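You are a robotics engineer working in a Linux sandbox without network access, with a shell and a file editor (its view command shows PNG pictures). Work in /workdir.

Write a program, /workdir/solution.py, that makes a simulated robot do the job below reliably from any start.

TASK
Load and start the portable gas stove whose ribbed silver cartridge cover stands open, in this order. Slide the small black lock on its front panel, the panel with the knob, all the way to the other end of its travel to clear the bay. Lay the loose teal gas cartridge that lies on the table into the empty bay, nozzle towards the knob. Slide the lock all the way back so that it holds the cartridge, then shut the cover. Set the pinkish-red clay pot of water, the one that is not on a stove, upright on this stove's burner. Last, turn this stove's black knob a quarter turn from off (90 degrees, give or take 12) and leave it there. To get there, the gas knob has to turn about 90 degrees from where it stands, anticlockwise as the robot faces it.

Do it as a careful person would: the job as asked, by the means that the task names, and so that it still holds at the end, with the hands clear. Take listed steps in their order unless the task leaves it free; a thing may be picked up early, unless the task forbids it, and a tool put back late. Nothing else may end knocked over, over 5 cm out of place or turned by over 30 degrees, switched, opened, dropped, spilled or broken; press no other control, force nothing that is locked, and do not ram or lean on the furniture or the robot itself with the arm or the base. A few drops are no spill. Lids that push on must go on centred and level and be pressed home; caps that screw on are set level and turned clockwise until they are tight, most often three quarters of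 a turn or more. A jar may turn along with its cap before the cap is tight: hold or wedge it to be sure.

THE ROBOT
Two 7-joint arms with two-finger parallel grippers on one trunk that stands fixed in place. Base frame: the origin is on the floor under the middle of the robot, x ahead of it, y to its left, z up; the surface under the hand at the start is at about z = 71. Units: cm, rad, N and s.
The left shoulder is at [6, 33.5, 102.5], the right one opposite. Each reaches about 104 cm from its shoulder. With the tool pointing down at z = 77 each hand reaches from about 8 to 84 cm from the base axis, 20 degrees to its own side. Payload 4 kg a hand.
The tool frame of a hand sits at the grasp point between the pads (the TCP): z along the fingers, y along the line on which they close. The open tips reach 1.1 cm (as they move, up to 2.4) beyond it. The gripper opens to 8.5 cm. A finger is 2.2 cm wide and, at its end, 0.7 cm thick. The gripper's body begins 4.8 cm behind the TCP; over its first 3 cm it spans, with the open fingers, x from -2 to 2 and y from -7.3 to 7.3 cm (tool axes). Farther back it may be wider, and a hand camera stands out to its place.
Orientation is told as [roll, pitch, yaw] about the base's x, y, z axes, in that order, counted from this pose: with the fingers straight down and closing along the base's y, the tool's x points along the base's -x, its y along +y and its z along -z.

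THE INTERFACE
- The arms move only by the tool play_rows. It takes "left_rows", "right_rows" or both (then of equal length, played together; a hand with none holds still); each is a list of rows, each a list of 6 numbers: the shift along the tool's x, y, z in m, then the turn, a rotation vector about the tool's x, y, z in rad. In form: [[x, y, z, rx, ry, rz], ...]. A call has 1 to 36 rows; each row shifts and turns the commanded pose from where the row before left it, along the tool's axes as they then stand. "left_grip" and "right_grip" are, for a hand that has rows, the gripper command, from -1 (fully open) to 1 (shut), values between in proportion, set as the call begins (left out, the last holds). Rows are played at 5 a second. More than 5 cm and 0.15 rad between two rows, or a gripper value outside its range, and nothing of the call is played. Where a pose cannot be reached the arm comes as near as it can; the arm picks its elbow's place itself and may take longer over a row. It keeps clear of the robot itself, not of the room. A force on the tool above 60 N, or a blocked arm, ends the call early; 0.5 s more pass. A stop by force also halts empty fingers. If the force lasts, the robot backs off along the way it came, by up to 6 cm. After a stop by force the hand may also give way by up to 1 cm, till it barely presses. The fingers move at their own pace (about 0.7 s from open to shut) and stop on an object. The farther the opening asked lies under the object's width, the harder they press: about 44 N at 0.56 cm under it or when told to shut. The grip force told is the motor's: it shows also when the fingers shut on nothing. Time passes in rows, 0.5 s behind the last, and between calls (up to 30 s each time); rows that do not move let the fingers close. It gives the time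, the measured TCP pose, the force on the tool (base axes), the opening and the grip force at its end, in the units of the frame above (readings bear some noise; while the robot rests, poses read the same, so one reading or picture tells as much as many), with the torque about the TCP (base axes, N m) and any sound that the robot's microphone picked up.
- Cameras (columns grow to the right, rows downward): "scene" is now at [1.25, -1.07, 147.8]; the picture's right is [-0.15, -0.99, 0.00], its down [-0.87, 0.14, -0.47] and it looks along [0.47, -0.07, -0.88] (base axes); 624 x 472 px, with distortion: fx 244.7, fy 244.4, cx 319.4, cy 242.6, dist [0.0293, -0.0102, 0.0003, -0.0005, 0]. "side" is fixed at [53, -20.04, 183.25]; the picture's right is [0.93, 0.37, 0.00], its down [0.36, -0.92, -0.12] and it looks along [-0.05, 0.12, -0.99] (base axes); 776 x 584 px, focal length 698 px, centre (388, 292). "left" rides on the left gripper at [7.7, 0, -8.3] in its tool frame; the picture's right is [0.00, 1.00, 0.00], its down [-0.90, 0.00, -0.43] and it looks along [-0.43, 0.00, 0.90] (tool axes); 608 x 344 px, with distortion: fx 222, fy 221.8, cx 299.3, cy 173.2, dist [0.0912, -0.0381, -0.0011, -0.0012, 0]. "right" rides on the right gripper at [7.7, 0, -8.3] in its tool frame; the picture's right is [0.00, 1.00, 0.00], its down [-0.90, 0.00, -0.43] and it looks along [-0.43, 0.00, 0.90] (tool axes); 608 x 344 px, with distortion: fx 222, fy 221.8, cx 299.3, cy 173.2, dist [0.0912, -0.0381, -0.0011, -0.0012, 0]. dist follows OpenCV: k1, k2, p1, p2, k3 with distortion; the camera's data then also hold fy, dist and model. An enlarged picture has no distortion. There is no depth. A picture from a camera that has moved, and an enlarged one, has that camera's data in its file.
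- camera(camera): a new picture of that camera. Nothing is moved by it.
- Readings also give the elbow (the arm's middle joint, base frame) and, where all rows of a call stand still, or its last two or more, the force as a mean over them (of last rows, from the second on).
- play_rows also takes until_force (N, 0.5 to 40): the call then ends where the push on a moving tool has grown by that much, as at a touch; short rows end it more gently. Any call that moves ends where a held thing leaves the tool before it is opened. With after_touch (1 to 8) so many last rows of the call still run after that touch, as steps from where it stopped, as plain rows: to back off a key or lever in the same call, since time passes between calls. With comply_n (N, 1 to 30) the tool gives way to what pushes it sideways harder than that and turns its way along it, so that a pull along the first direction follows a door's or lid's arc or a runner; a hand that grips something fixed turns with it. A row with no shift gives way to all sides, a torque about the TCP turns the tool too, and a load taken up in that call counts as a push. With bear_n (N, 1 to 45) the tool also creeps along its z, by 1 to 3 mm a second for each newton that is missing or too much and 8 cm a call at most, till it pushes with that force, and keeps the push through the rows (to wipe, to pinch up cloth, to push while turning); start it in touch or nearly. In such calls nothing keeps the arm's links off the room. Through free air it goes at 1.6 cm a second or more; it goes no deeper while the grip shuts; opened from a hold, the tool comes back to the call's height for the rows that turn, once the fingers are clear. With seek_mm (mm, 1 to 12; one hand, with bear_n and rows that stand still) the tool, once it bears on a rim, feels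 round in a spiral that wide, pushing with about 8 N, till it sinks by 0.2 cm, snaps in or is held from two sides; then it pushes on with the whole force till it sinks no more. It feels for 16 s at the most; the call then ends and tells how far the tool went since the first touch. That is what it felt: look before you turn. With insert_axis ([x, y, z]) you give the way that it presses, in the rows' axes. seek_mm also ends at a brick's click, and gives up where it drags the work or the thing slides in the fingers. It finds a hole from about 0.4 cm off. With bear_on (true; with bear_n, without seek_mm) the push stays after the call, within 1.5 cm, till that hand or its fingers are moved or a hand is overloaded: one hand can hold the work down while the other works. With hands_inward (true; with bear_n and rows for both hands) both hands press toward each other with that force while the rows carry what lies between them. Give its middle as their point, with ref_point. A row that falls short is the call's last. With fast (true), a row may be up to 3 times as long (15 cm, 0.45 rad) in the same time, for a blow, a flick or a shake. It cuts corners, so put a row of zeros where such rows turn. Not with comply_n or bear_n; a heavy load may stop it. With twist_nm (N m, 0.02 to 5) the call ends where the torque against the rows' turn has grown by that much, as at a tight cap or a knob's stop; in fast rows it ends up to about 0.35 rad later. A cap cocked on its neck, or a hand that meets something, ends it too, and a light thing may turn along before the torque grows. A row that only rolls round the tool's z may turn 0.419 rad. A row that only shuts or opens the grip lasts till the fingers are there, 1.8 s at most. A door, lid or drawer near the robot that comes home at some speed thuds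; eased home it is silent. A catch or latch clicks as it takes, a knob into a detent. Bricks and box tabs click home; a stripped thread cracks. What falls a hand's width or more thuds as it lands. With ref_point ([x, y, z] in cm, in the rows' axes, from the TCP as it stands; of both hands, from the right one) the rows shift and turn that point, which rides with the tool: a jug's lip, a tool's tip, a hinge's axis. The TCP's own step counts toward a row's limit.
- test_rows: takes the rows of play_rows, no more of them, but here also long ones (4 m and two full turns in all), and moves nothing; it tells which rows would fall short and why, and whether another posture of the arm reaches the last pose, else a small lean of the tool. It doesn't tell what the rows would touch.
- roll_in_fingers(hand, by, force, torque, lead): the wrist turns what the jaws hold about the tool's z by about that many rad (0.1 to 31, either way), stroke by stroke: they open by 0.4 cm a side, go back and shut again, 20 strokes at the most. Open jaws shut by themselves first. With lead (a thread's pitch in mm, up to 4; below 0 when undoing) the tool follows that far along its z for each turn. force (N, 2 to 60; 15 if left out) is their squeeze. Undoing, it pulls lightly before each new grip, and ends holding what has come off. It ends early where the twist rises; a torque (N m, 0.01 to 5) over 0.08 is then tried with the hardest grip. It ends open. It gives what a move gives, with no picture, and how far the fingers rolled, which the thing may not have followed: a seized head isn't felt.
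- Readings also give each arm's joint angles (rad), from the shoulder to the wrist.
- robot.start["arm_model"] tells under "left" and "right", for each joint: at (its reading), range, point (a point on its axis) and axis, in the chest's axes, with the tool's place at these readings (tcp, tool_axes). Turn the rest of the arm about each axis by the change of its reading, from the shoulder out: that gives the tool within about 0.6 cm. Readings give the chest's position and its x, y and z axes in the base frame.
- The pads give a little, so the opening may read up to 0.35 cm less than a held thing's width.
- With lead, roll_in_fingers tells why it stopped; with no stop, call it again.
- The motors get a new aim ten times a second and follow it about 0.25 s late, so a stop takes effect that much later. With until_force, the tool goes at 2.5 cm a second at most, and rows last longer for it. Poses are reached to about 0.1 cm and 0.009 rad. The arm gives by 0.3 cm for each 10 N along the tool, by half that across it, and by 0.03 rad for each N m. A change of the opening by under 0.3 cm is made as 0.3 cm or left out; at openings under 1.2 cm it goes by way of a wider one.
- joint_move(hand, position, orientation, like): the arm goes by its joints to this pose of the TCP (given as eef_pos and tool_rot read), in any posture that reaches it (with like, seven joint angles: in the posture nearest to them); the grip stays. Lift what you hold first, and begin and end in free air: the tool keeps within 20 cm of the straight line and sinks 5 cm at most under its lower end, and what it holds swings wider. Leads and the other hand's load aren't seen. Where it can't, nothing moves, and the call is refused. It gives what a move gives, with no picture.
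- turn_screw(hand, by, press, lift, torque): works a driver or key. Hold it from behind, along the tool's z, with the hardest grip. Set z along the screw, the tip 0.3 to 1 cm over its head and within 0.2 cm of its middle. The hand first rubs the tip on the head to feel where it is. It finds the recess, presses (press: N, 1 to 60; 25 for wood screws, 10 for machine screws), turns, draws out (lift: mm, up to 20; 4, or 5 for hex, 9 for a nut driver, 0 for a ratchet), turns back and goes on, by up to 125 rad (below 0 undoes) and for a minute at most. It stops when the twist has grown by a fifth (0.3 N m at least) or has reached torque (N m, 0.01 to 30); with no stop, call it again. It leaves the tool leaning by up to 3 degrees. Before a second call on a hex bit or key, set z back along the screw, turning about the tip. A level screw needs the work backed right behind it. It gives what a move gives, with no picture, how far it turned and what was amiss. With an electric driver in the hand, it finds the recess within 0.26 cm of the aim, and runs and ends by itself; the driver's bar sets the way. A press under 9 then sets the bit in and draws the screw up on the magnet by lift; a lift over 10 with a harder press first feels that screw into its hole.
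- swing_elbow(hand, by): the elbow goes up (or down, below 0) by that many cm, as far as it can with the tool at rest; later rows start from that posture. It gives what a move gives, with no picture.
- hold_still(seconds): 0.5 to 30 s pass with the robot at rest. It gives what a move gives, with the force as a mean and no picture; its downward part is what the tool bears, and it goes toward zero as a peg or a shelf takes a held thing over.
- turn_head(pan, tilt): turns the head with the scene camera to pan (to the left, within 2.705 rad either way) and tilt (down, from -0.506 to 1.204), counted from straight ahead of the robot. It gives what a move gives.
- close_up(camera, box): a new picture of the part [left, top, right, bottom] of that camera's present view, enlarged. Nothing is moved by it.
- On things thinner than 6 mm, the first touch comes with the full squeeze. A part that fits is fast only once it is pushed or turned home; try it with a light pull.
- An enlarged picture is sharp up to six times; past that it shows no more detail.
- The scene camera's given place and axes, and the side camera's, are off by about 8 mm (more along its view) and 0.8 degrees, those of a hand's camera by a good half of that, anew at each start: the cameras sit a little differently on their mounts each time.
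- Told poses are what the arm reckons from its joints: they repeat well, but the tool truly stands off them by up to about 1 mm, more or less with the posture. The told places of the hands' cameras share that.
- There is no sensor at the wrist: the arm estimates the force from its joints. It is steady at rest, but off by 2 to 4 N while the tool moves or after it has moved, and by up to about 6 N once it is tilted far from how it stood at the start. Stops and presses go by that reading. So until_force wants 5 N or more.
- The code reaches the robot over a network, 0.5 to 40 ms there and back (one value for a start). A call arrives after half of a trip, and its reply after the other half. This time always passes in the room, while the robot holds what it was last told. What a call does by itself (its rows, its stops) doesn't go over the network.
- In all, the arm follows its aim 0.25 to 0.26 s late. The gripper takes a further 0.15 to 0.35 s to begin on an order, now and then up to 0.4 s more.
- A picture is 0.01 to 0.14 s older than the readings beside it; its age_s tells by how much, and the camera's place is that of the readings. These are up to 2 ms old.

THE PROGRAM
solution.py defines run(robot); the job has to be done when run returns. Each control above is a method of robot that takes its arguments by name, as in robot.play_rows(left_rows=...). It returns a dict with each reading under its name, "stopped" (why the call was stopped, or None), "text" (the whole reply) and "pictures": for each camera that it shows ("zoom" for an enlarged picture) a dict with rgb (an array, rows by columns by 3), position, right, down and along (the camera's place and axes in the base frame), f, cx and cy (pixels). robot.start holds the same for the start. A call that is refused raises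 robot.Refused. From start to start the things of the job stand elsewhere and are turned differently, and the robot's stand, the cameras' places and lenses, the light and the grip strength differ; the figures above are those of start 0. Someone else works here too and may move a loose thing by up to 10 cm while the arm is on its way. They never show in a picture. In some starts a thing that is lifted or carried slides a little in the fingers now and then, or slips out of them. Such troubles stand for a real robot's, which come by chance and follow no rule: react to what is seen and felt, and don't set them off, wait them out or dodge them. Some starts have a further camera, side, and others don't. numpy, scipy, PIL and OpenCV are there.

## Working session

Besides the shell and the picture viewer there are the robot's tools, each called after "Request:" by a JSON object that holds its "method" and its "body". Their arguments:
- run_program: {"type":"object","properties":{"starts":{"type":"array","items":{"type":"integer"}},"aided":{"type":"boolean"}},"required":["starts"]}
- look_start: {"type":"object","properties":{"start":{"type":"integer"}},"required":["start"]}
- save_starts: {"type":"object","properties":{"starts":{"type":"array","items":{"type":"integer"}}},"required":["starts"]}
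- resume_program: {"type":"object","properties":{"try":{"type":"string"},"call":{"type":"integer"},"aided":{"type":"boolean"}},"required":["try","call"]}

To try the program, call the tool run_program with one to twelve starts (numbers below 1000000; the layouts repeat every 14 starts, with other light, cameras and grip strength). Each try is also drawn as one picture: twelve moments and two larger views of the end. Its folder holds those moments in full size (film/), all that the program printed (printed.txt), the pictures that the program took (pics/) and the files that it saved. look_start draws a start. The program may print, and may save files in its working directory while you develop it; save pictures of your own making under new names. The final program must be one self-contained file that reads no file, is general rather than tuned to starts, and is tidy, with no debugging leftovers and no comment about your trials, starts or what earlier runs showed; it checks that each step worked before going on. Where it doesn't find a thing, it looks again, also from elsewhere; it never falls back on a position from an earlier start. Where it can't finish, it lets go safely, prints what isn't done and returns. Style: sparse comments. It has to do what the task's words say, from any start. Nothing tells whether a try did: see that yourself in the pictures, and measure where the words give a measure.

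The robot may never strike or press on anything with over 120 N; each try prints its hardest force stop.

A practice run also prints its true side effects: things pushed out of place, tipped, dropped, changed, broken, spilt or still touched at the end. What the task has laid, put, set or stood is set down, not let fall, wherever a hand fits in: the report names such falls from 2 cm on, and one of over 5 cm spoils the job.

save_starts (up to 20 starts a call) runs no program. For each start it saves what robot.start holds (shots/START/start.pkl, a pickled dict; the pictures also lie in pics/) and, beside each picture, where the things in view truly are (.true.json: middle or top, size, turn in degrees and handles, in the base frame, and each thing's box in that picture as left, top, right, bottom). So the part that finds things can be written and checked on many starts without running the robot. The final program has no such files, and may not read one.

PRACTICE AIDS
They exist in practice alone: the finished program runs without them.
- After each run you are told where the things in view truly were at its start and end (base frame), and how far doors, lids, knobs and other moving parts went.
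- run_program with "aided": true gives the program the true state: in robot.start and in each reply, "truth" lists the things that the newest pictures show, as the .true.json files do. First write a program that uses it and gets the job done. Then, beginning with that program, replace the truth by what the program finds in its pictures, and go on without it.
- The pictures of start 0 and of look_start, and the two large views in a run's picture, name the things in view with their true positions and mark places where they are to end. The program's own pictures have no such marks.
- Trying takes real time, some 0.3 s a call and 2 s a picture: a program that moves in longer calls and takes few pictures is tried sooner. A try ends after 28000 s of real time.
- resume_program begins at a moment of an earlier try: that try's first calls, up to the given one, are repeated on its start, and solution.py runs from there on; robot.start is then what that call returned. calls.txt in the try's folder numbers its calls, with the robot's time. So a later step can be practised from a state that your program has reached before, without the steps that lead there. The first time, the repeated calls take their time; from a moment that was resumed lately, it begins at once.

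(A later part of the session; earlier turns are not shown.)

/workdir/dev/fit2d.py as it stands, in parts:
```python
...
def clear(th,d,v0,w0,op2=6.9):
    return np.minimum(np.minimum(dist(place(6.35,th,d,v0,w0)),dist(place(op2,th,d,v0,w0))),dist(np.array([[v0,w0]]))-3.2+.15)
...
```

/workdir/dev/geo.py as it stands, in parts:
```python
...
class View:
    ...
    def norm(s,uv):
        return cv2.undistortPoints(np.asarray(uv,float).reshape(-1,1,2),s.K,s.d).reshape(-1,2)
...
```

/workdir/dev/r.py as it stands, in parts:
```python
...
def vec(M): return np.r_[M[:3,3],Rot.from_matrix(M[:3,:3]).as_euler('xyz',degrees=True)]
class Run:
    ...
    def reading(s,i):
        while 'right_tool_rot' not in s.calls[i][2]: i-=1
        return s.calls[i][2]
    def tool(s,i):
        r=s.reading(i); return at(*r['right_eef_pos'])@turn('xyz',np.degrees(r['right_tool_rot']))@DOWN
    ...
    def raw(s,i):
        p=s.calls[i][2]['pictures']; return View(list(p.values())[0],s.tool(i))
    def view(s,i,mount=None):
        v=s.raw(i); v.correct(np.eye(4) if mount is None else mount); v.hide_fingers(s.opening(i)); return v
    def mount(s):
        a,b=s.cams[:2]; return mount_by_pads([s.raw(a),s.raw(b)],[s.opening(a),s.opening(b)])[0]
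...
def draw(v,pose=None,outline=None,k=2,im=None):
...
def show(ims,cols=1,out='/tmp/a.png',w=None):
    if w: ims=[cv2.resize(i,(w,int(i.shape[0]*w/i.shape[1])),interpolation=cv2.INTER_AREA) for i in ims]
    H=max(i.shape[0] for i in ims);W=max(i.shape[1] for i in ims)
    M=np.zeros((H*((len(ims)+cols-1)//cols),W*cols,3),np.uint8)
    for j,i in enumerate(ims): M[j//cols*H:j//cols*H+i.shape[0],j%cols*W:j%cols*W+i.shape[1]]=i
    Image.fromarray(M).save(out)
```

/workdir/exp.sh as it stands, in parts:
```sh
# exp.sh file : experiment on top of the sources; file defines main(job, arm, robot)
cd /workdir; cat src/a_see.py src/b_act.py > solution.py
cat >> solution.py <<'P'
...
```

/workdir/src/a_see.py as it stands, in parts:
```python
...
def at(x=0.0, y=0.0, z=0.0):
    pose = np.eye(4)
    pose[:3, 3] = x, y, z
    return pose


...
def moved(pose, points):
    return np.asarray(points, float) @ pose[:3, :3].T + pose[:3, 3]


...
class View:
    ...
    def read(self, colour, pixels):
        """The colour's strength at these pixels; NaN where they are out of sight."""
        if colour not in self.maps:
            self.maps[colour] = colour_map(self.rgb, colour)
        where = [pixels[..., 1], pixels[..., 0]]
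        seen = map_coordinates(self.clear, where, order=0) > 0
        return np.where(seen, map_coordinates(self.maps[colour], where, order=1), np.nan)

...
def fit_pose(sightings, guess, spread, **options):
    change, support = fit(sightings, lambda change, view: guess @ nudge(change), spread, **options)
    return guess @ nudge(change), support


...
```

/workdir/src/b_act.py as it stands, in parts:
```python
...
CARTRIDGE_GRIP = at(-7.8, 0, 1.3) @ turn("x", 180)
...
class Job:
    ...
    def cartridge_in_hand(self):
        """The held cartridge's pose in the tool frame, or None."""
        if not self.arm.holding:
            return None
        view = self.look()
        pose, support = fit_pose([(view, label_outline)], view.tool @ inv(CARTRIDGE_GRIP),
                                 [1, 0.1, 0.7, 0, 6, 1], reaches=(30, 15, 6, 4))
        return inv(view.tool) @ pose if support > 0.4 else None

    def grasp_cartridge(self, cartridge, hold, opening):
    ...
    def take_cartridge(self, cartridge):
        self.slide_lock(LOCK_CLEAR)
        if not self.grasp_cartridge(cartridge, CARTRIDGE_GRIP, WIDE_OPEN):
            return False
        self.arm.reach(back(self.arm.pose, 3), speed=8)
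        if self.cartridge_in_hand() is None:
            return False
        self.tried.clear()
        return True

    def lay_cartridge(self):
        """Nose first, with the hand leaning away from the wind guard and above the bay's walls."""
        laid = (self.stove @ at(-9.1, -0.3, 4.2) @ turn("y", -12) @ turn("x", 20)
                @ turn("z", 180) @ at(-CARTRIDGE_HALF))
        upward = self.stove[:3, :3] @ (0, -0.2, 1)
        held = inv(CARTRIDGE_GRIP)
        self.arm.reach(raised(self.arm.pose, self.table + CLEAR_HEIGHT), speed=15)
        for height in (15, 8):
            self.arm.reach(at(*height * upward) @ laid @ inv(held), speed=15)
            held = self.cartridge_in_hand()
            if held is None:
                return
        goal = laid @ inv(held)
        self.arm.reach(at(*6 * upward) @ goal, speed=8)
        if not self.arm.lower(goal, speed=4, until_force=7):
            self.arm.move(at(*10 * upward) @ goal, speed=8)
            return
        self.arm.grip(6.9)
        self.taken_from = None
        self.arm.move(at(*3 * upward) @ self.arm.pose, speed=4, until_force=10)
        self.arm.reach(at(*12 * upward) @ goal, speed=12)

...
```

View /tmp/a.png

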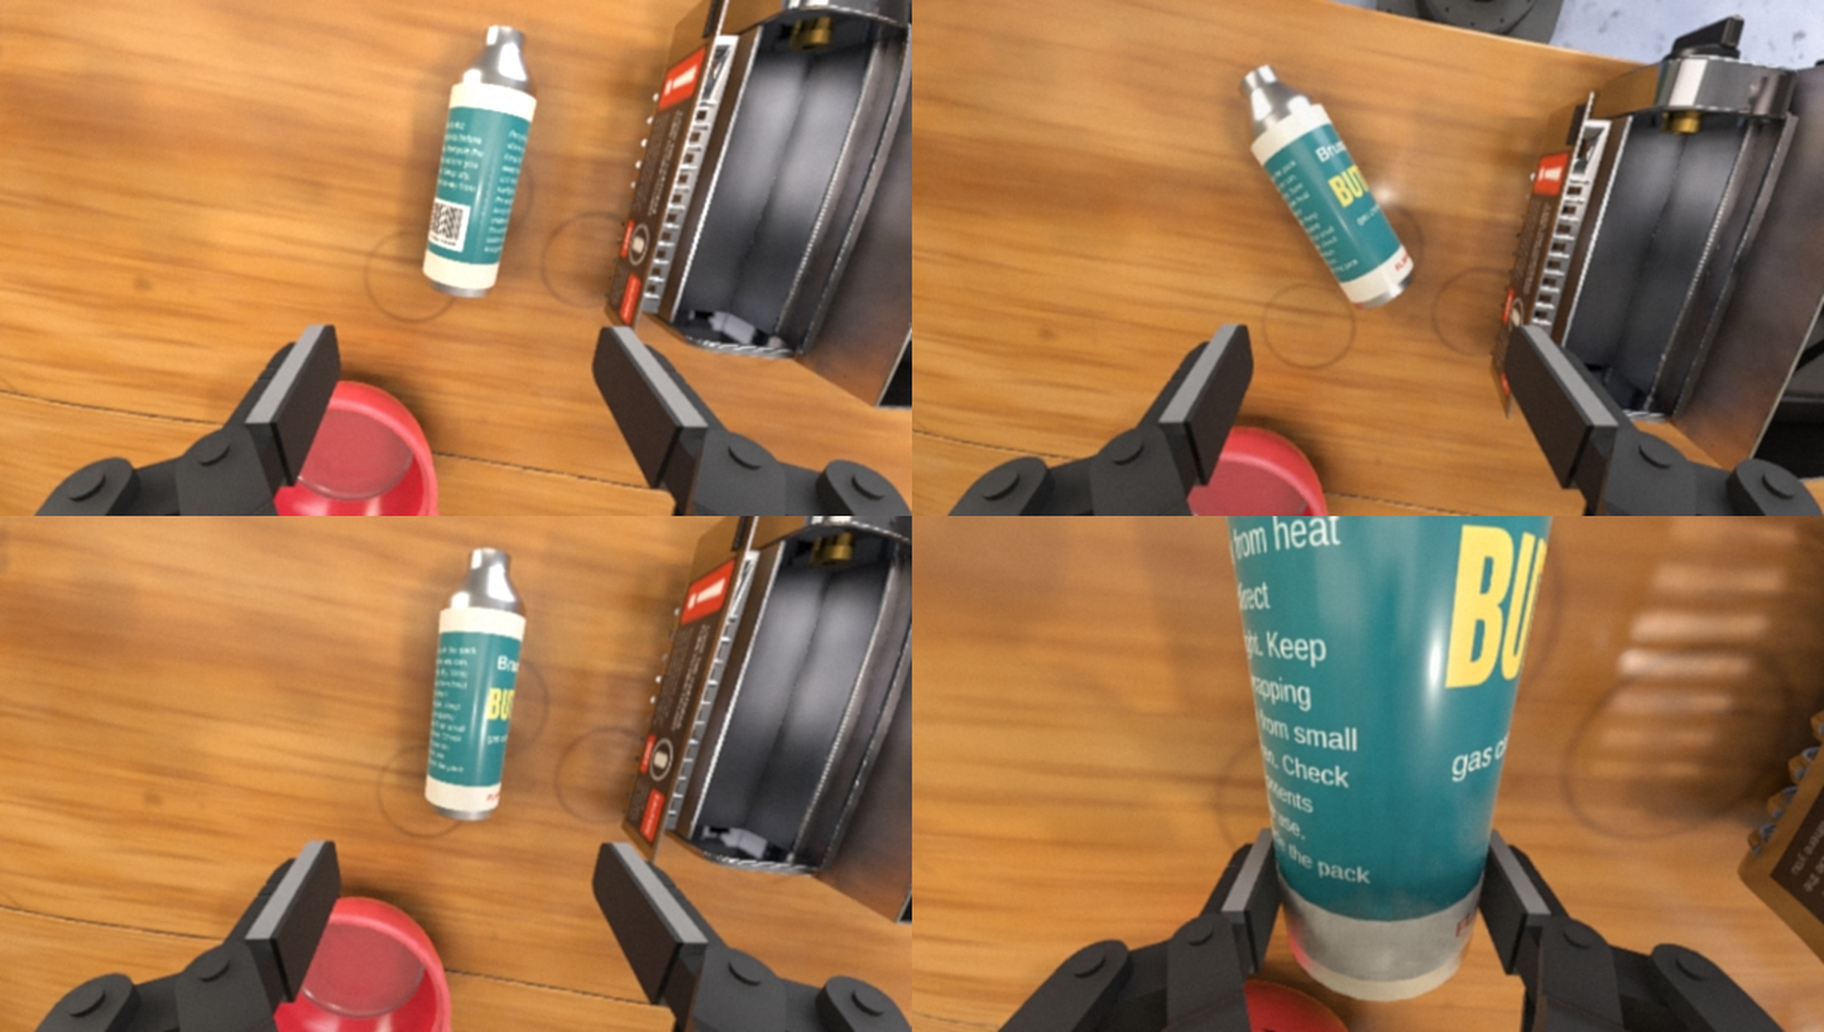

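```bash
cd /workdir && grep -h -B1 '== cartridge_in_hand' runs/043_*/log.txt | grep fit_pose | awk '{print $NF}' | tr '\n' ' '; echo; for d in runs/043_*; do echo $d $(grep -h '== cartridge_in_hand' $d/log.txt | sed 's/.*hand//' | tr '\n' ' '); done; cat > /tmp/t.py <<'E'
exec(open('/workdir/dev/r.py').read())
r=Run('043_start208'); m=r.mount(); ims=[]
for i in (84,89):
    v=r.view(i,m); g=v.tool@inv(CARTRIDGE_GRIP)
    pose,s=fit_pose([(v,label_outline)],g,[1, 0.1, 0.7, 0, 6, 1], reaches=(30, 15, 6, 4))
    print(vec(inv(v.tool)@pose),s)
    ims+=[draw(v,g,label_outline),draw(v,pose,label_outline)]
show(ims,2,w=800)
E
python /tmp/t.py
```

```text
1.00) 0.88) 0.98) 1.00) 0.88) 0.96) 1.00) 0.90) 0.92) 1.00) 0.85) 0.96) 1.00) 0.87) 0.96) 1.00) 0.84) 0.96) 1.00) 0.86) 0.96) 0.72) 0.69) 0.60) 1.00) 0.82) 0.94) 1.00) 0.96) 0.90) 1.00) 0.87) 0.98) 1.00) 0.82) 0.86) 
runs/043_start201 [7.80 0.00 1.22 | 180.0 -0.1 0.1] [7.83 0.03 1.16 | -180.0 0.9 0.1] [7.86 0.03 1.12 | -180.0 1.0 0.2]
runs/043_start202 [7.86 -0.04 1.23 | -180.0 -0.4 -0.4] [7.87 -0.02 1.21 | -180.0 -0.0 -0.3] [7.87 -0.02 1.19 | 180.0 0.0 -0.2]
runs/043_start203 [7.83 -0.01 1.28 | -180.0 0.1 0.0] [7.78 0.04 1.25 | -180.0 0.8 0.0] [7.83 0.02 1.22 | 180.0 0.2 -0.1]
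runs/043_start204 [7.86 0.03 1.18 | 180.0 -0.1 0.2] [7.80 0.02 1.11 | -180.0 1.0 0.3] [7.83 0.04 1.04 | -180.0 1.2 0.3]
runs/043_start205 [7.92 0.00 1.26 | 180.0 -0.1 0.1] [7.89 0.02 1.22 | -180.0 1.0 0.1] [7.92 0.05 1.15 | -180.0 0.8 0.2]
runs/043_start206 [7.83 -0.01 1.19 | 180.0 0.1 -0.0] [7.85 0.06 1.12 | -180.0 1.0 0.2] [7.92 0.02 1.07 | -180.0 1.1 0.2]
runs/043_start207 [7.76 0.04 1.40 | 180.0 -1.3 0.2] [7.76 0.03 1.37 | 180.0 -0.8 0.3] [7.76 0.00 2.14 | -180.0 -6.9 -0.1]
runs/043_start208 [7.57 -0.29 2.05 | -179.8 -8.2 -2.6] [7.57 -0.27 2.06 | -179.8 -9.0 -2.7] [7.58 -0.28 2.08 | -179.8 -8.0 -2.7]
runs/043_start209 [7.82 0.04 1.23 | -180.0 0.4 0.2] [7.79 0.06 1.17 | -180.0 1.8 0.2] [7.87 0.06 1.15 | -180.0 1.1 0.2]
runs/043_start210 [7.88 -0.04 1.28 | -180.0 0.2 0.4] [7.93 0.03 1.31 | -180.0 -0.8 -0.1] [7.97 0.01 1.27 | 180.0 -0.6 0.2]
runs/043_start211 [7.82 0.07 1.39 | 180.0 -1.2 0.4] [7.83 0.06 1.52 | 180.0 -1.5 0.3] [7.89 0.07 1.49 | 180.0 -1.6 0.4]
runs/043_start212 [7.80 -0.02 1.12 | 180.0 0.4 -0.1] [7.78 0.02 1.03 | 180.0 1.0 -0.1] [7.84 0.01 1.00 | 180.0 1.0 -0.3]
[   7.56   -0.28    2.04 -179.83   -7.98   -2.45] 0.6862745098039216
[   7.59   -0.26    2.07 -179.82   -7.93   -2.55] 0.5576923076923077
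```

View /tmp/a.png

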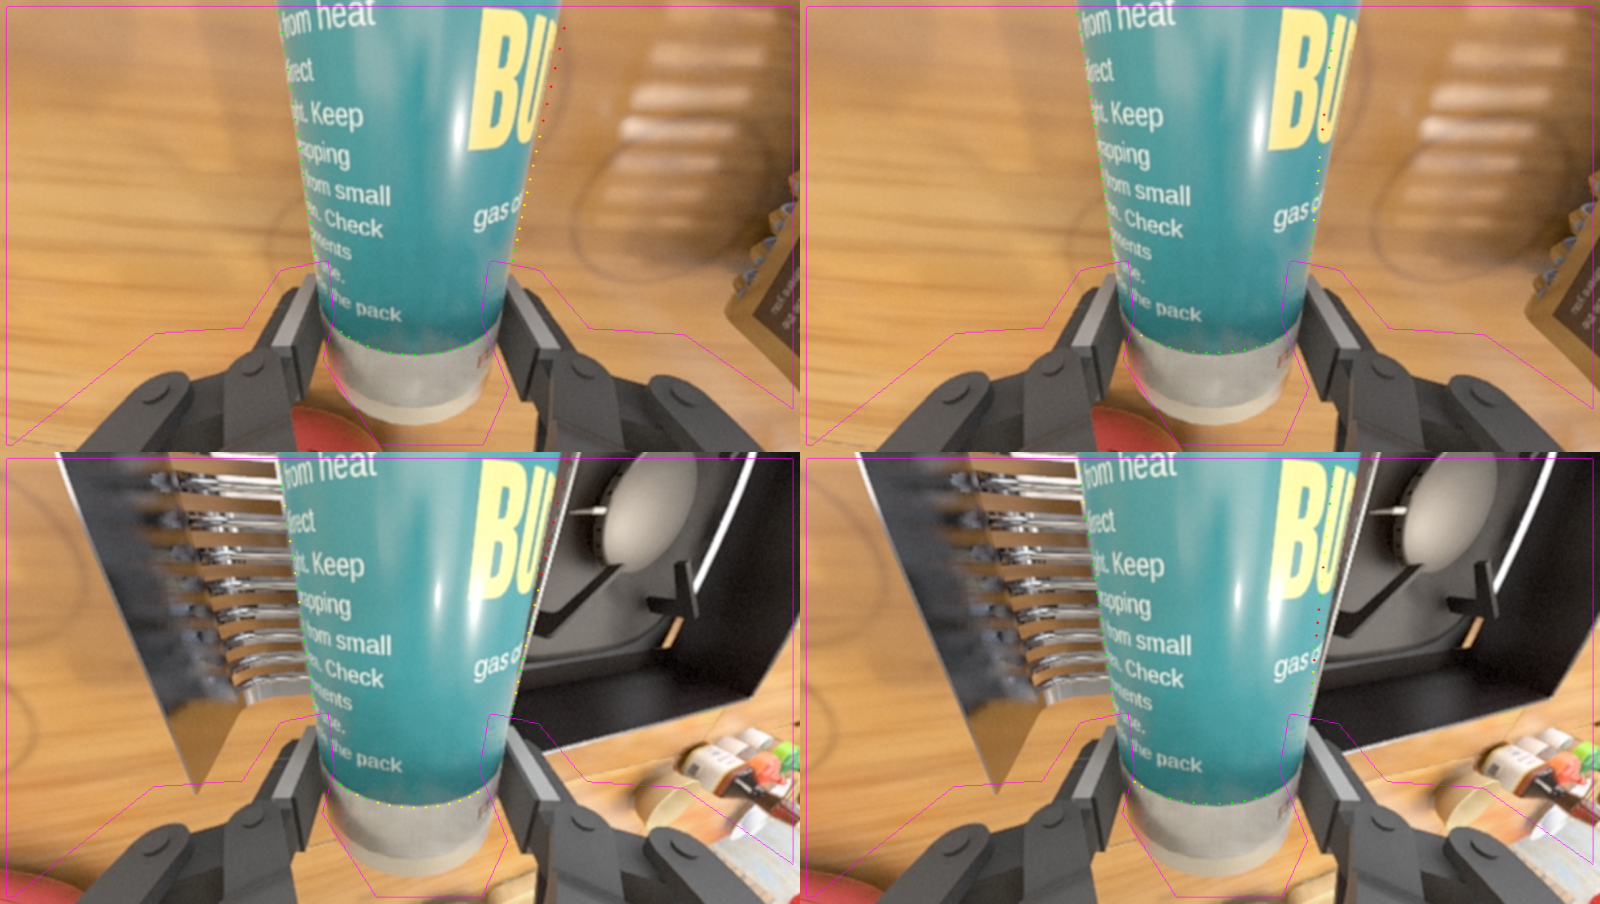

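```bash
cd /workdir && cat > /tmp/t.py <<'E'
exec(open('/workdir/dev/r.py').read())
import re,os
def A(v,g): return fit_pose([(v,label_outline)],g,[1, 0.1, 0.7, 0, 6, 1], reaches=(30, 15, 6, 4))
def B(v,g): return fit_pose([(v,label_outline)],g,[1, 0.03, 0.7, 0, 6, 0.15], reaches=(30, 15, 6, 4))
def C(v,g): return max((fit_pose([(v,label_outline)],g,[1, 0.03, 0.7, 0, 6, 0.15], reaches=r) for r in ((30, 15, 6, 4),(8,4,4))),key=lambda e:e[1])
rows=[]
for d in sorted(glob.glob('runs/0[234]*')):
    if not os.path.exists(d+'/log.txt') or not os.path.exists(d+'/calls.pkl'): continue
    ids=[int(x) for x in re.findall(r'#(\d+) == cartridge_in_hand \[',open(d+'/log.txt').read())]
    if not ids or d[5:8]<'027': continue
    r=Run(d[5:]); 
    try: m=r.mount()
    except Exception as e: print(d,e); continue
    for i in ids:
        t=[o for o in r.calls[i][2].get('truth') or [] if o['name']=='gas cartridge']
        if not t: continue
        v=r.view(i,m); g=v.tool@inv(CARTRIDGE_GRIP); c=moved(inv(v.tool),t[0]['centre'])
        res=[f(v,g) for f in (A,B,C)]
        err=[norm((inv(v.tool)@p)[:3,3]-c) for p,s in res]
        rows.append(err+[s for p,s in res])
        if max(err)>0.45: print(d,i,c,np.round(err,2),np.round([s for p,s in res],2))
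rows=np.array(rows); print(len(rows),rows.mean(0),rows.max(0),rows.min(0))
E
python /tmp/t.py
```

```text
runs/028_start108 47 [ 9.96 -0.02  3.16] [2.93 2.74 2.95] [0.75 0.73 0.75]
runs/028_start108 148 [ 7.97 -0.    2.3 ] [0.5  0.32 0.3 ] [0.75 0.7  0.74]
runs/028_start108 213 [9.92 0.   3.31] [2.88 2.88 2.88] [0.73 0.73 0.73]
runs/043_start208 84 [ 7.74 -0.06  1.52] [0.6  0.11 0.11] [0.69 1.   1.  ]
runs/043_start208 87 [ 7.72 -0.04  1.56] [0.56 1.   0.17] [0.67 0.48 0.76]
runs/043_start208 89 [ 7.79 -0.03  1.53] [0.63 0.12 0.12] [0.56 0.7  0.7 ]
91 [0.23 0.21 0.21 0.92 0.92 0.93] [2.93 2.88 2.95 1.   1.   1.  ] [0.01 0.01 0.01 0.56 0.48 0.7 ]
```

```bash
cd /workdir && cat > /tmp/t2.py <<'E'
exec(open('/workdir/dev/r.py').read())
r=Run('028_start108'); m=r.mount(); ims=[]
for i in (47,213):
    v=r.view(i,m); g=v.tool@inv(CARTRIDGE_GRIP)
    pose,s=max((fit_pose([(v,label_outline)],g,[1, 0.03, 0.7, 0, 6, 0.15], reaches=r) for r in ((30, 15, 6, 4),(8,4,4))),key=lambda e:e[1])
    print(vec(inv(v.tool)@pose),s,[o for o in r.calls[i][2]['truth'] if o['name']=='gas cartridge'])
    ims+=[draw(v,pose,label_outline)]
show(ims,2,w=800)
E
python /tmp/t2.py; ./lg 028_start108 '#37 ' 32
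```

```text
[   7.09   -0.01    2.51 -180.    -11.12   -0.  ] 0.7450980392156863 [{'name': 'gas cartridge', 'centre': [58.1, -17.0, 75.4], 'size': [6.4, 6.4, 20.3], 'yaw': -90.0, 'tilt': 101, 'foot_top_z': [70.3, 80.5]}]
[  7.11  -0.01   2.68 180.   -11.48   0.01] 0.7307692307692307 [{'name': 'gas cartridge', 'centre': [58.9, -18.2, 75.4], 'size': [6.4, 6.4, 20.3], 'yaw': 98.0, 'tilt': 101, 'foot_top_z': [69.4, 81.4]}]
 44.3 #37   rows 2  [61.19, -18.03, 94.19] F [-2.0, 0.8, -0.5] w 8.49 
 44.3 #38   camera right
 44.3 #38 see_pot None
 44.3 #38 see_cartridge ([62.00 -17.03 74.39 | 0.0 0.0 -0.3] 0.69)
 44.3 #38 == view_cartridge [59.44 -17.01 74.39 | 0.0 0.0 179.7]
 44.3 #38 == find_cartridge [59.44 -17.01 74.39 | 0.0 0.0 179.7]
 44.3 #39 lock_place 9.60
 44.3 #39 == slide_lock None
 45.8 #41   rows 4 {g -1.0} [67.17, -17.02, 94.04] F [-0.1, -1.6, -0.8] w 8.49 
 47.1 #42   rows 4  [67.24, -17.1, 85.75] F [-0.2, 0.0, -0.1] w 8.49 
 47.1 #43   camera right
 47.1 #43 fit_pose ([60.13 -17.00 74.37 | 0.0 0.0 179.7] 0.88)
 47.1 #43 == cartridge_still_there [60.13 -17.00 74.37 | 0.0 0.0 179.7]
 52.1 #44   rows 11 {uf: 10} [67.9, -16.99, 75.54] F [0.9, -0.1, 0.6] w 8.49 
 54.1 #45   rows 1 {g 1.0} [67.92, -16.96, 75.58] F [0.9, -0.1, 0.7] w 6.44 
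 54.1 #45 == grasp_cartridge True
 55.4 #46   rows 4  [68.04, -16.98, 78.63] F [0.3, 0.3, -3.1] w 6.44 
 55.4 #47   camera right cartridge=([58.1, -17.0, 75.4], -90.0, 101)
 55.4 #47 fit_pose ([61.10 -16.99 76.13 | 0.2 10.8 180.0] 1.00)
 55.4 #47 == cartridge_in_hand [6.96 -0.00 2.45 | 180.0 -10.4 0.0]
 55.4 #47 == take_cartridge True
 58.0 #48   rows 10  [68.09, -16.97, 94.19] F [-0.4, -1.0, -4.2] w 6.44 
 60.4 #49   rows 11  [63.67, 0.45, 95.28] F [0.1, -1.3, -0.8] w 2.71 STOP 10 held thing left the tool; the commanded pose is now th heard: thud
 61.9 #50   rows 1 {g -1.0} [63.65, 0.44, 95.28] F [0.3, -1.3, -1.1] w 8.51 
 64.2 #51   rows 9  [62.15, -2.75, 103.63] F [0.8, -1.0, -0.2] w 8.51 
 64.2 #51 == let_go None
 64.2 #51 == put_back None
 66.5 #53   rows 9 {g -1.0} [44.85, 6.34, 96.13] F [1.2, -0.8, -0.8] w 8.51 
 66.5 #54   camera right cartridge=([77.1, -20.4, 74.3], 155.0, 90) cover=-0.0 knob=0.0
 66.5 #54 fit_pose ([55.20 4.15 71.17 | 0.0 0.0 4.3] 1.00)
 66.5 #54 == inspect None
 66.5 #54 fit_pose ([55.89 4.63 76.32 | 0.0 0.0 -176.2] 0.47)
```

View /tmp/a.png

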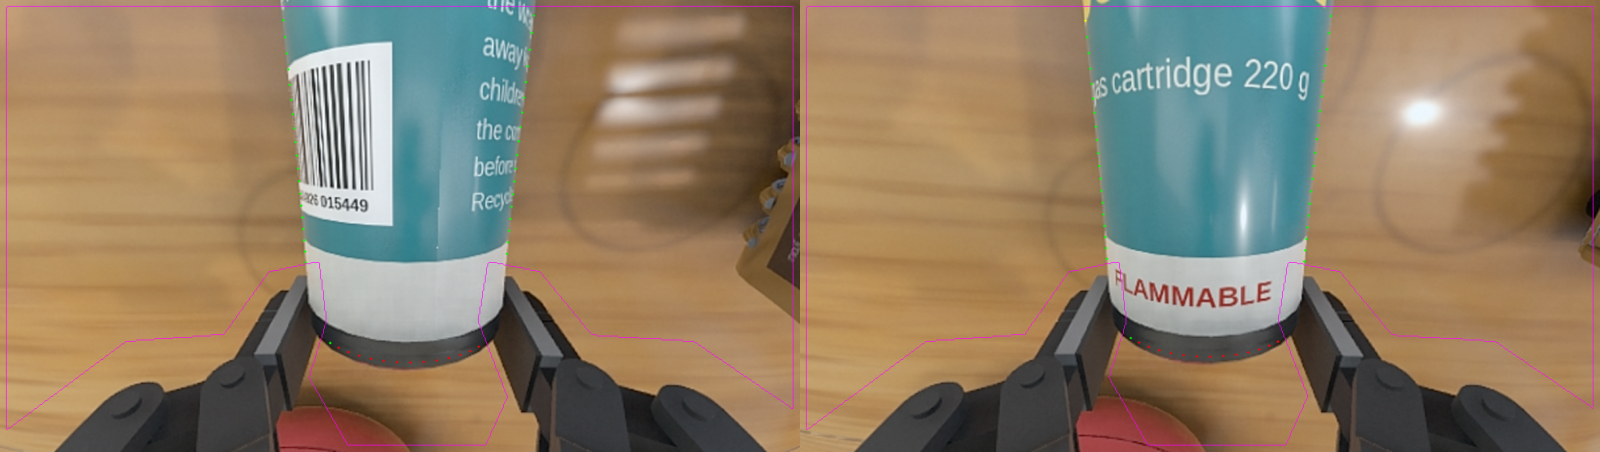

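```bash
cd /workdir && python - <<'E'
p='src/b_act.py'; s=open(p).read()
s=s.replace('''        pose, support = fit_pose([(view, label_outline)], view.tool @ inv(CARTRIDGE_GRIP),
                                 [1, 0.1, 0.7, 0, 6, 1], reaches=(30, 15, 6, 4))
        return inv(view.tool) @ pose if support > 0.4 else None
''','''        fits = [fit_pose([(view, label_outline)], view.tool @ inv(CARTRIDGE_GRIP) @ at(along),
                         [1, 0.03, 0.7, 0, 6, 0.15], reaches=reaches)
                for along in (0, 1.8, -1.8) for reaches in ((30, 15, 6, 4), (8, 4, 4))]
        pose, support = max(fits, key=lambda entry: entry[1])
        return inv(view.tool) @ pose if support > 0.4 else None
''')
s=s.replace('''        if self.cartridge_in_hand() is None:
            return False
        self.tried.clear()
''','''        held = self.cartridge_in_hand()
        if held is None or abs((inv(held) - CARTRIDGE_GRIP)[0, 3]) > 1:
            return False
        self.tried.clear()
''')
open(p,'w').write(s)
E
sed -i 's/^def B.*/def B(v,g): return max((fit_pose([(v,label_outline)],g@at(a),[1, 0.03, 0.7, 0, 6, 0.15], reaches=r) for a in (0,1.8,-1.8) for r in ((30, 15, 6, 4),(8,4,4))),key=lambda e:e[1])/' /tmp/t.py; time python /tmp/t.py; for n in 207 211; do ./lg 043_start$n . 999 | grep -i 'False\|STOP [0-9]* held\|heard\|None$' | grep -v 'see_pot\|inspect\|cover_angle\|cover_shut\|slide_lock\|let_go\|put_back'; echo; done
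```

```text
runs/028_start108 47 [ 9.96 -0.02  3.16] [2.93 0.26 2.95] [0.75 1.   0.75]
runs/028_start108 148 [ 7.97 -0.    2.3 ] [0.5 0.3 0.3] [0.75 0.74 0.74]
runs/028_start108 213 [9.92 0.   3.31] [2.88 2.88 2.88] [0.73 0.73 0.73]
runs/043_start208 84 [ 7.74 -0.06  1.52] [0.6  0.11 0.11] [0.69 1.   1.  ]
runs/043_start208 87 [ 7.72 -0.04  1.56] [0.56 0.17 0.17] [0.67 0.76 0.76]
runs/043_start208 89 [ 7.79 -0.03  1.53] [0.63 0.12 0.12] [0.56 0.7  0.7 ]
91 [0.23 0.18 0.21 0.92 0.93 0.93] [2.93 2.88 2.95 1.   1.   1.  ] [0.01 0.01 0.01 0.56 0.7  0.7 ]
  8.6 #8 == calibrate None
 22.5 #23 == find_stove None
 22.5 #23 == prepare None
 71.5 #56 == lay_cartridge None
 73.8 #59 == load_cartridge None
100.6 #74   rows 22 {uf: 12} [51.41, 2.76, 83.51] F [-0.8, 0.2, -0.4] w 0.0  heard: thud
105.7 #79 == shut_cover None
130.6 #94 == tow_pot None
154.2 #111 pot_in_hand None
154.2 #111 == carry_pot None
169.8 #119 == view_pot None
207.9 #142 == carry_pot None
211.2 #145 == set_pot None
227.4 #156 == push_knob None
239.4 #163 == twist_knob None
246.8 #172 == light None
252.9 #174 == stand_clear None

  8.4 #8 == calibrate None
 23.2 #23 == find_stove None
 23.2 #23 == prepare None
 73.5 #56 == lay_cartridge None
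 75.8 #59 == load_cartridge None
103.2 #74   rows 22 {uf: 12} [46.42, 7.8, 83.4] F [-0.8, 0.2, -0.2] w 0.0  heard: thud
108.4 #79 == shut_cover None
134.2 #94 == tow_pot None
165.1 #115 == carry_pot None
181.4 #123 == view_pot None
226.8 #150 == carry_pot None
230.1 #153 == set_pot None
246.4 #164 == push_knob None
258.7 #171 == twist_knob None
266.3 #180 == light None
272.9 #182 == stand_clear None

real	0m50.010s
user	0m49.815s
sys	0m0.380s
```

```bash
cd /workdir && X='see_pot' ./lg 043_start207 '== tow_pot' 62; echo; X='see_pot' ./lg 043_start211 '#10[3-4] ' 36
```

```text
130.6 #94 == tow_pot None
130.6 #95   camera scene pot=([78.9, -18.1, 74.5], -77.0, 0)
132.2 #96   rows 5  [66.48, -23.16, 94.14] F [-0.9, 0.5, -1.6] w 3.84 
136.5 #98   rows 19 {g -1.0} [67.84, -19.95, 99.76] F [-1.7, 0.1, -1.1] w 8.51 
136.5 #99   camera right
136.5 #99 == view_pot [78.98 -18.13 71.06 | 0.0 0.0 102.9]
136.5 #99 == find_pot [78.98 -18.13 71.06 | 0.0 0.0 102.9]
140.5 #102   rows 15 {g 0.10} [69.85, -25.85, 94.17] F [-2.1, 0.6, -1.9] w 3.75 
142.2 #103   rows 5  [69.81, -25.92, 83.3] F [-1.2, 0.2, 0.4] w 3.75 
142.2 #104   camera right
142.2 #104 fit_pose ([78.93 -18.20 71.08 | 0.0 0.0 103.5] 0.91)
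142.2 #104 == pot_still_there True
146.8 #105   rows 13 {uf: 9} [72.5, -23.61, 75.02] F [-2.4, 0.0, 0.0] w 3.75 
146.8 #106   camera right
146.8 #106 fit_pose ([78.87 -18.18 71.20 | 0.0 0.0 102.4] 0.95)
146.8 #106 == pot_still_there True
148.2 #107   rows 1 {g 1.0} [72.46, -23.66, 74.97] F [-0.7, -0.4, -0.3] w 0.95 
148.2 #107 == take_pot True
150.8 #108   rows 7  [72.48, -23.51, 77.16] F [-2.1, -0.4, -8.6] w 0.95 
150.8 #109   camera right pot=([78.8, -17.7, 76.7], -75.0, 0)
150.8 #109 pot_in_hand [0.18 0.05 -0.10 | -0.7 -0.4 -0.5]
154.2 #110   rows 14  [72.44, -23.74, 91.86] F [-1.2, 0.2, -8.7] w 2.27 
154.2 #111   camera right pot=([78.5, -18.3, 88.2], -75.0, 17)
154.2 #111 pot_in_hand None
154.2 #111 == carry_pot None
157.0 #112   rows 11  [72.66, -23.72, 77.99] F [-2.1, -0.2, -4.1] w 1.68 
159.2 #113   rows 8 {uf: 10} [72.51, -23.76, 75.63] F [-2.3, 0.3, -5.7] w 0.95 STOP 7 touch
161.3 #114   rows 1 {g 0.10} [72.5, -23.71, 75.5] F [-1.6, 0.0, -0.6] w 3.84 
163.6 #115   rows 9  [70.08, -25.98, 83.9] F [-1.7, 0.4, -1.1] w 3.84 
163.6 #115 == let_go None
163.6 #115 == put_back None
165.1 #116   rows 5  [70.02, -25.91, 94.16] F [-1.5, -0.3, -1.4] w 3.84 
169.8 #118   rows 21 {g -1.0} [40.18, 18.71, 108.57] F [-1.5, -0.3, -0.8] w 8.51 
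169.8 #119   camera right pot=([79.2, -17.8, 74.5], -76.0, 0)
169.8 #119 == view_pot None
169.8 #120   camera scene
174.2 #122   rows 19 {g -1.0} [68.23, -19.56, 99.84] F [-1.3, -0.6, -0.1] w 8.51 
174.2 #123   camera right
174.2 #123 == view_pot [79.26 -17.85 71.08 | 0.0 0.0 103.5]
174.2 #123 == find_pot [79.26 -17.85 71.08 | 0.0 0.0 103.5]
178.2 #126   rows 15 {g 0.10} [70.03, -25.59, 94.13] F [-0.5, 0.3, -1.6] w 3.75 
179.8 #127   rows 5  [70.07, -25.57, 83.37] F [-2.5, 0.2, -0.6] w 3.75 
179.8 #128   camera right
179.8 #128 fit_pose ([79.25 -17.95 71.09 | 0.0 0.0 104.5] 0.90)
179.8 #128 == pot_still_there True
184.4 #129   rows 13 {uf: 9} [72.79, -23.28, 75.12] F [-1.8, 0.0, -0.5] w 3.75 
184.4 #130   camera right
184.4 #130 fit_pose ([79.16 -17.92 71.23 | 0.0 0.0 103.8] 0.95)
184.4 #130 == pot_still_there True
185.8 #131   rows 1 {g 1.0} [72.79, -23.35, 75.12] F [-3.5, -2.2, -0.4] w 0.95 
185.8 #131 == take_pot True
188.5 #132   rows 7  [72.73, -23.3, 77.06] F [-1.4, 0.0, -9.7] w 0.92 
188.5 #133   camera right pot=([79.2, -17.6, 76.7], -76.0, 1)
188.5 #133 pot_in_hand [0.01 0.05 -0.08 | -0.8 -0.3 -0.2]
191.8 #134   rows 14  [72.75, -23.32, 91.84] F [-0.7, 1.0, -9.8] w 0.92 
191.8 #135   camera right pot=([79.2, -17.6, 91.3], -76.0, 0)
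191.8 #135 pot_in_hand [0.06 0.07 -0.22 | -0.3 -0.0 -0.3]
198.6 #136   rows 31  [43.04, 15.1, 91.65] F [-0.8, -0.2, -8.8] w 0.92 
198.6 #137   camera right pot=([49.1, 21.2, 91.1], -72.0, 0)
198.6 #137 pot_in_hand [0.22 0.00 -0.30 | -0.1 0.3 0.1]
200.6 #138   rows 7  [43.06, 14.98, 87.63] F [-1.4, 0.3, -9.1] w 0.92 
200.6 #139   camera right pot=([49.0, 21.2, 87.1], -71.0, 0)

145.2 #103   camera right
145.2 #103 == view_pot [77.71 -16.31 70.97 | 0.0 0.0 52.9]
145.2 #103 == find_pot [77.71 -16.31 70.97 | 0.0 0.0 52.9]
151.2 #106   rows 25 {g 0.10} [65.88, -14.3, 94.04] F [-2.4, -0.3, -0.2] w 3.74 
152.8 #107   rows 5  [65.83, -14.16, 83.2] F [-3.0, 1.3, 0.4] w 3.74 
152.8 #108   camera right
152.8 #108 fit_pose ([77.63 -16.30 70.92 | 0.0 0.0 53.7] 0.93)
152.8 #108 == pot_still_there True
157.5 #109   rows 13 {uf: 9} [69.3, -14.86, 75.02] F [-2.6, 1.3, -0.4] w 3.74 
157.5 #110   camera right
157.5 #110 fit_pose ([77.64 -16.26 71.05 | 0.0 0.0 53.3] 0.90)
157.5 #110 == pot_still_there True
158.8 #111   rows 1 {g 1.0} [69.25, -14.86, 74.98] F [-4.3, -0.5, -0.2] w 0.97 
158.8 #111 == take_pot True
160.9 #112   rows 7  [69.41, -14.81, 76.95] F [-3.2, 0.5, -7.3] w 1.01 
160.9 #113   camera right pot=([77.8, -16.1, 76.5], 54.0, 0)
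160.9 #113 pot_in_hand [-0.02 0.01 -0.38 | 1.1 -0.0 -0.9]
165.1 #114   rows 14  [69.45, -14.85, 91.49] F [-2.7, 1.4, -7.0] w 1.83 
165.1 #115   camera right pot=([77.5, -16.2, 89.2], 54.0, 11)
165.1 #115 pot_in_hand [0.17 -0.31 1.79 | -6.1 0.7 -0.3]
165.1 #115 == carry_pot None
167.6 #116   rows 9  [69.06, -14.94, 79.75] F [-1.9, -0.3, -7.7] w 1.83 
169.9 #117   rows 8 {uf: 10} [69.12, -14.98, 76.51] F [-0.4, 1.2, -6.7] w 0.94 
172.0 #118   rows 1 {g 0.10} [69.14, -15.03, 76.44] F [-1.1, 0.0, 0.0] w 3.78 
174.3 #119   rows 9  [66.55, -14.4, 85.1] F [-3.8, 2.4, 0.5] w 3.78 
174.3 #119 == let_go None
174.3 #119 == put_back None
176.0 #120   rows 5  [66.54, -14.41, 93.95] F [-1.5, 0.8, 0.3] w 3.78 
181.4 #122   rows 24 {g -1.0} [33.51, 23.57, 107.55] F [-1.6, 1.3, 1.6] w 8.5 
181.4 #123   camera right pot=([76.7, -16.3, 74.5], 53.0, 0)
181.4 #123 == view_pot None
181.4 #124   camera scene
186.9 #126   rows 24  [49.96, -36.03, 103.04] F [-2.1, 0.9, -1.7] w 8.5 
187.9 #127   turn_head {'pan': -0.5, 'tilt': 0.95}
187.9 #128   camera scene
190.8 #130   rows 11 {g -1.0} [68.64, -17.95, 99.75] F [-3.2, 0.2, -0.8] w 8.5 
```

```bash
cd /workdir && sed -n '100,112p' runs/043_start207/calls.txt | cut -c1-150; grep -c . runs/043_start207/calls.txt; cat > /tmp/t2.py <<'E'
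exec(open('/workdir/dev/r.py').read())
ims=[]
for tag,ids in (('043_start207',(109,111)),('043_start211',(113,115))):
    r=Run(tag)
    for i in ids:
        ims.append(r.raw(i).rgb); print([o for o in r.calls[i][2]['truth'] if o['name']=='clay pot'], r.reading(i)['right_grip_force'], r.reading(i)['right_moment'])
show(ims,2,w=800)
E
python /tmp/t2.py
```

```text
100 137.0 s test_rows
101 137.0 s test_rows
102 140.5 s play_rows
103 142.2 s play_rows
104 142.2 s camera
105 146.8 s play_rows
106 146.8 s camera
107 148.2 s play_rows
108 150.8 s play_rows
109 150.9 s camera
110 154.2 s play_rows
111 154.2 s camera
112 157.0 s play_rows
174
[{'name': 'clay pot', 'centre': [78.8, -17.7, 76.7], 'size': [22.3, 19.2, 7.1], 'yaw': -75.0, 'tilt': 0, 'foot_top_z': [73.1, 80.4]}] 23.9 [-0.52, -0.19, -0.06]
[{'name': 'clay pot', 'centre': [78.5, -18.3, 88.2], 'size': [22.3, 19.2, 7.1], 'yaw': -75.0, 'tilt': 17, 'foot_top_z': [80.7, 95.7]}] 17.0 [-0.62, -0.01, -0.25]
[{'name': 'clay pot', 'centre': [77.8, -16.1, 76.5], 'size': [22.3, 19.2, 7.1], 'yaw': 54.0, 'tilt': 0, 'foot_top_z': [72.9, 80.1]}] 20.8 [-0.14, 0.26, 0.0]
[{'name': 'clay pot', 'centre': [77.5, -16.2, 89.2], 'size': [22.3, 19.2, 7.1], 'yaw': 54.0, 'tilt': 11, 'foot_top_z': [83.2, 95.3]}] 15.8 [-0.2, 0.38, -0.02]
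```

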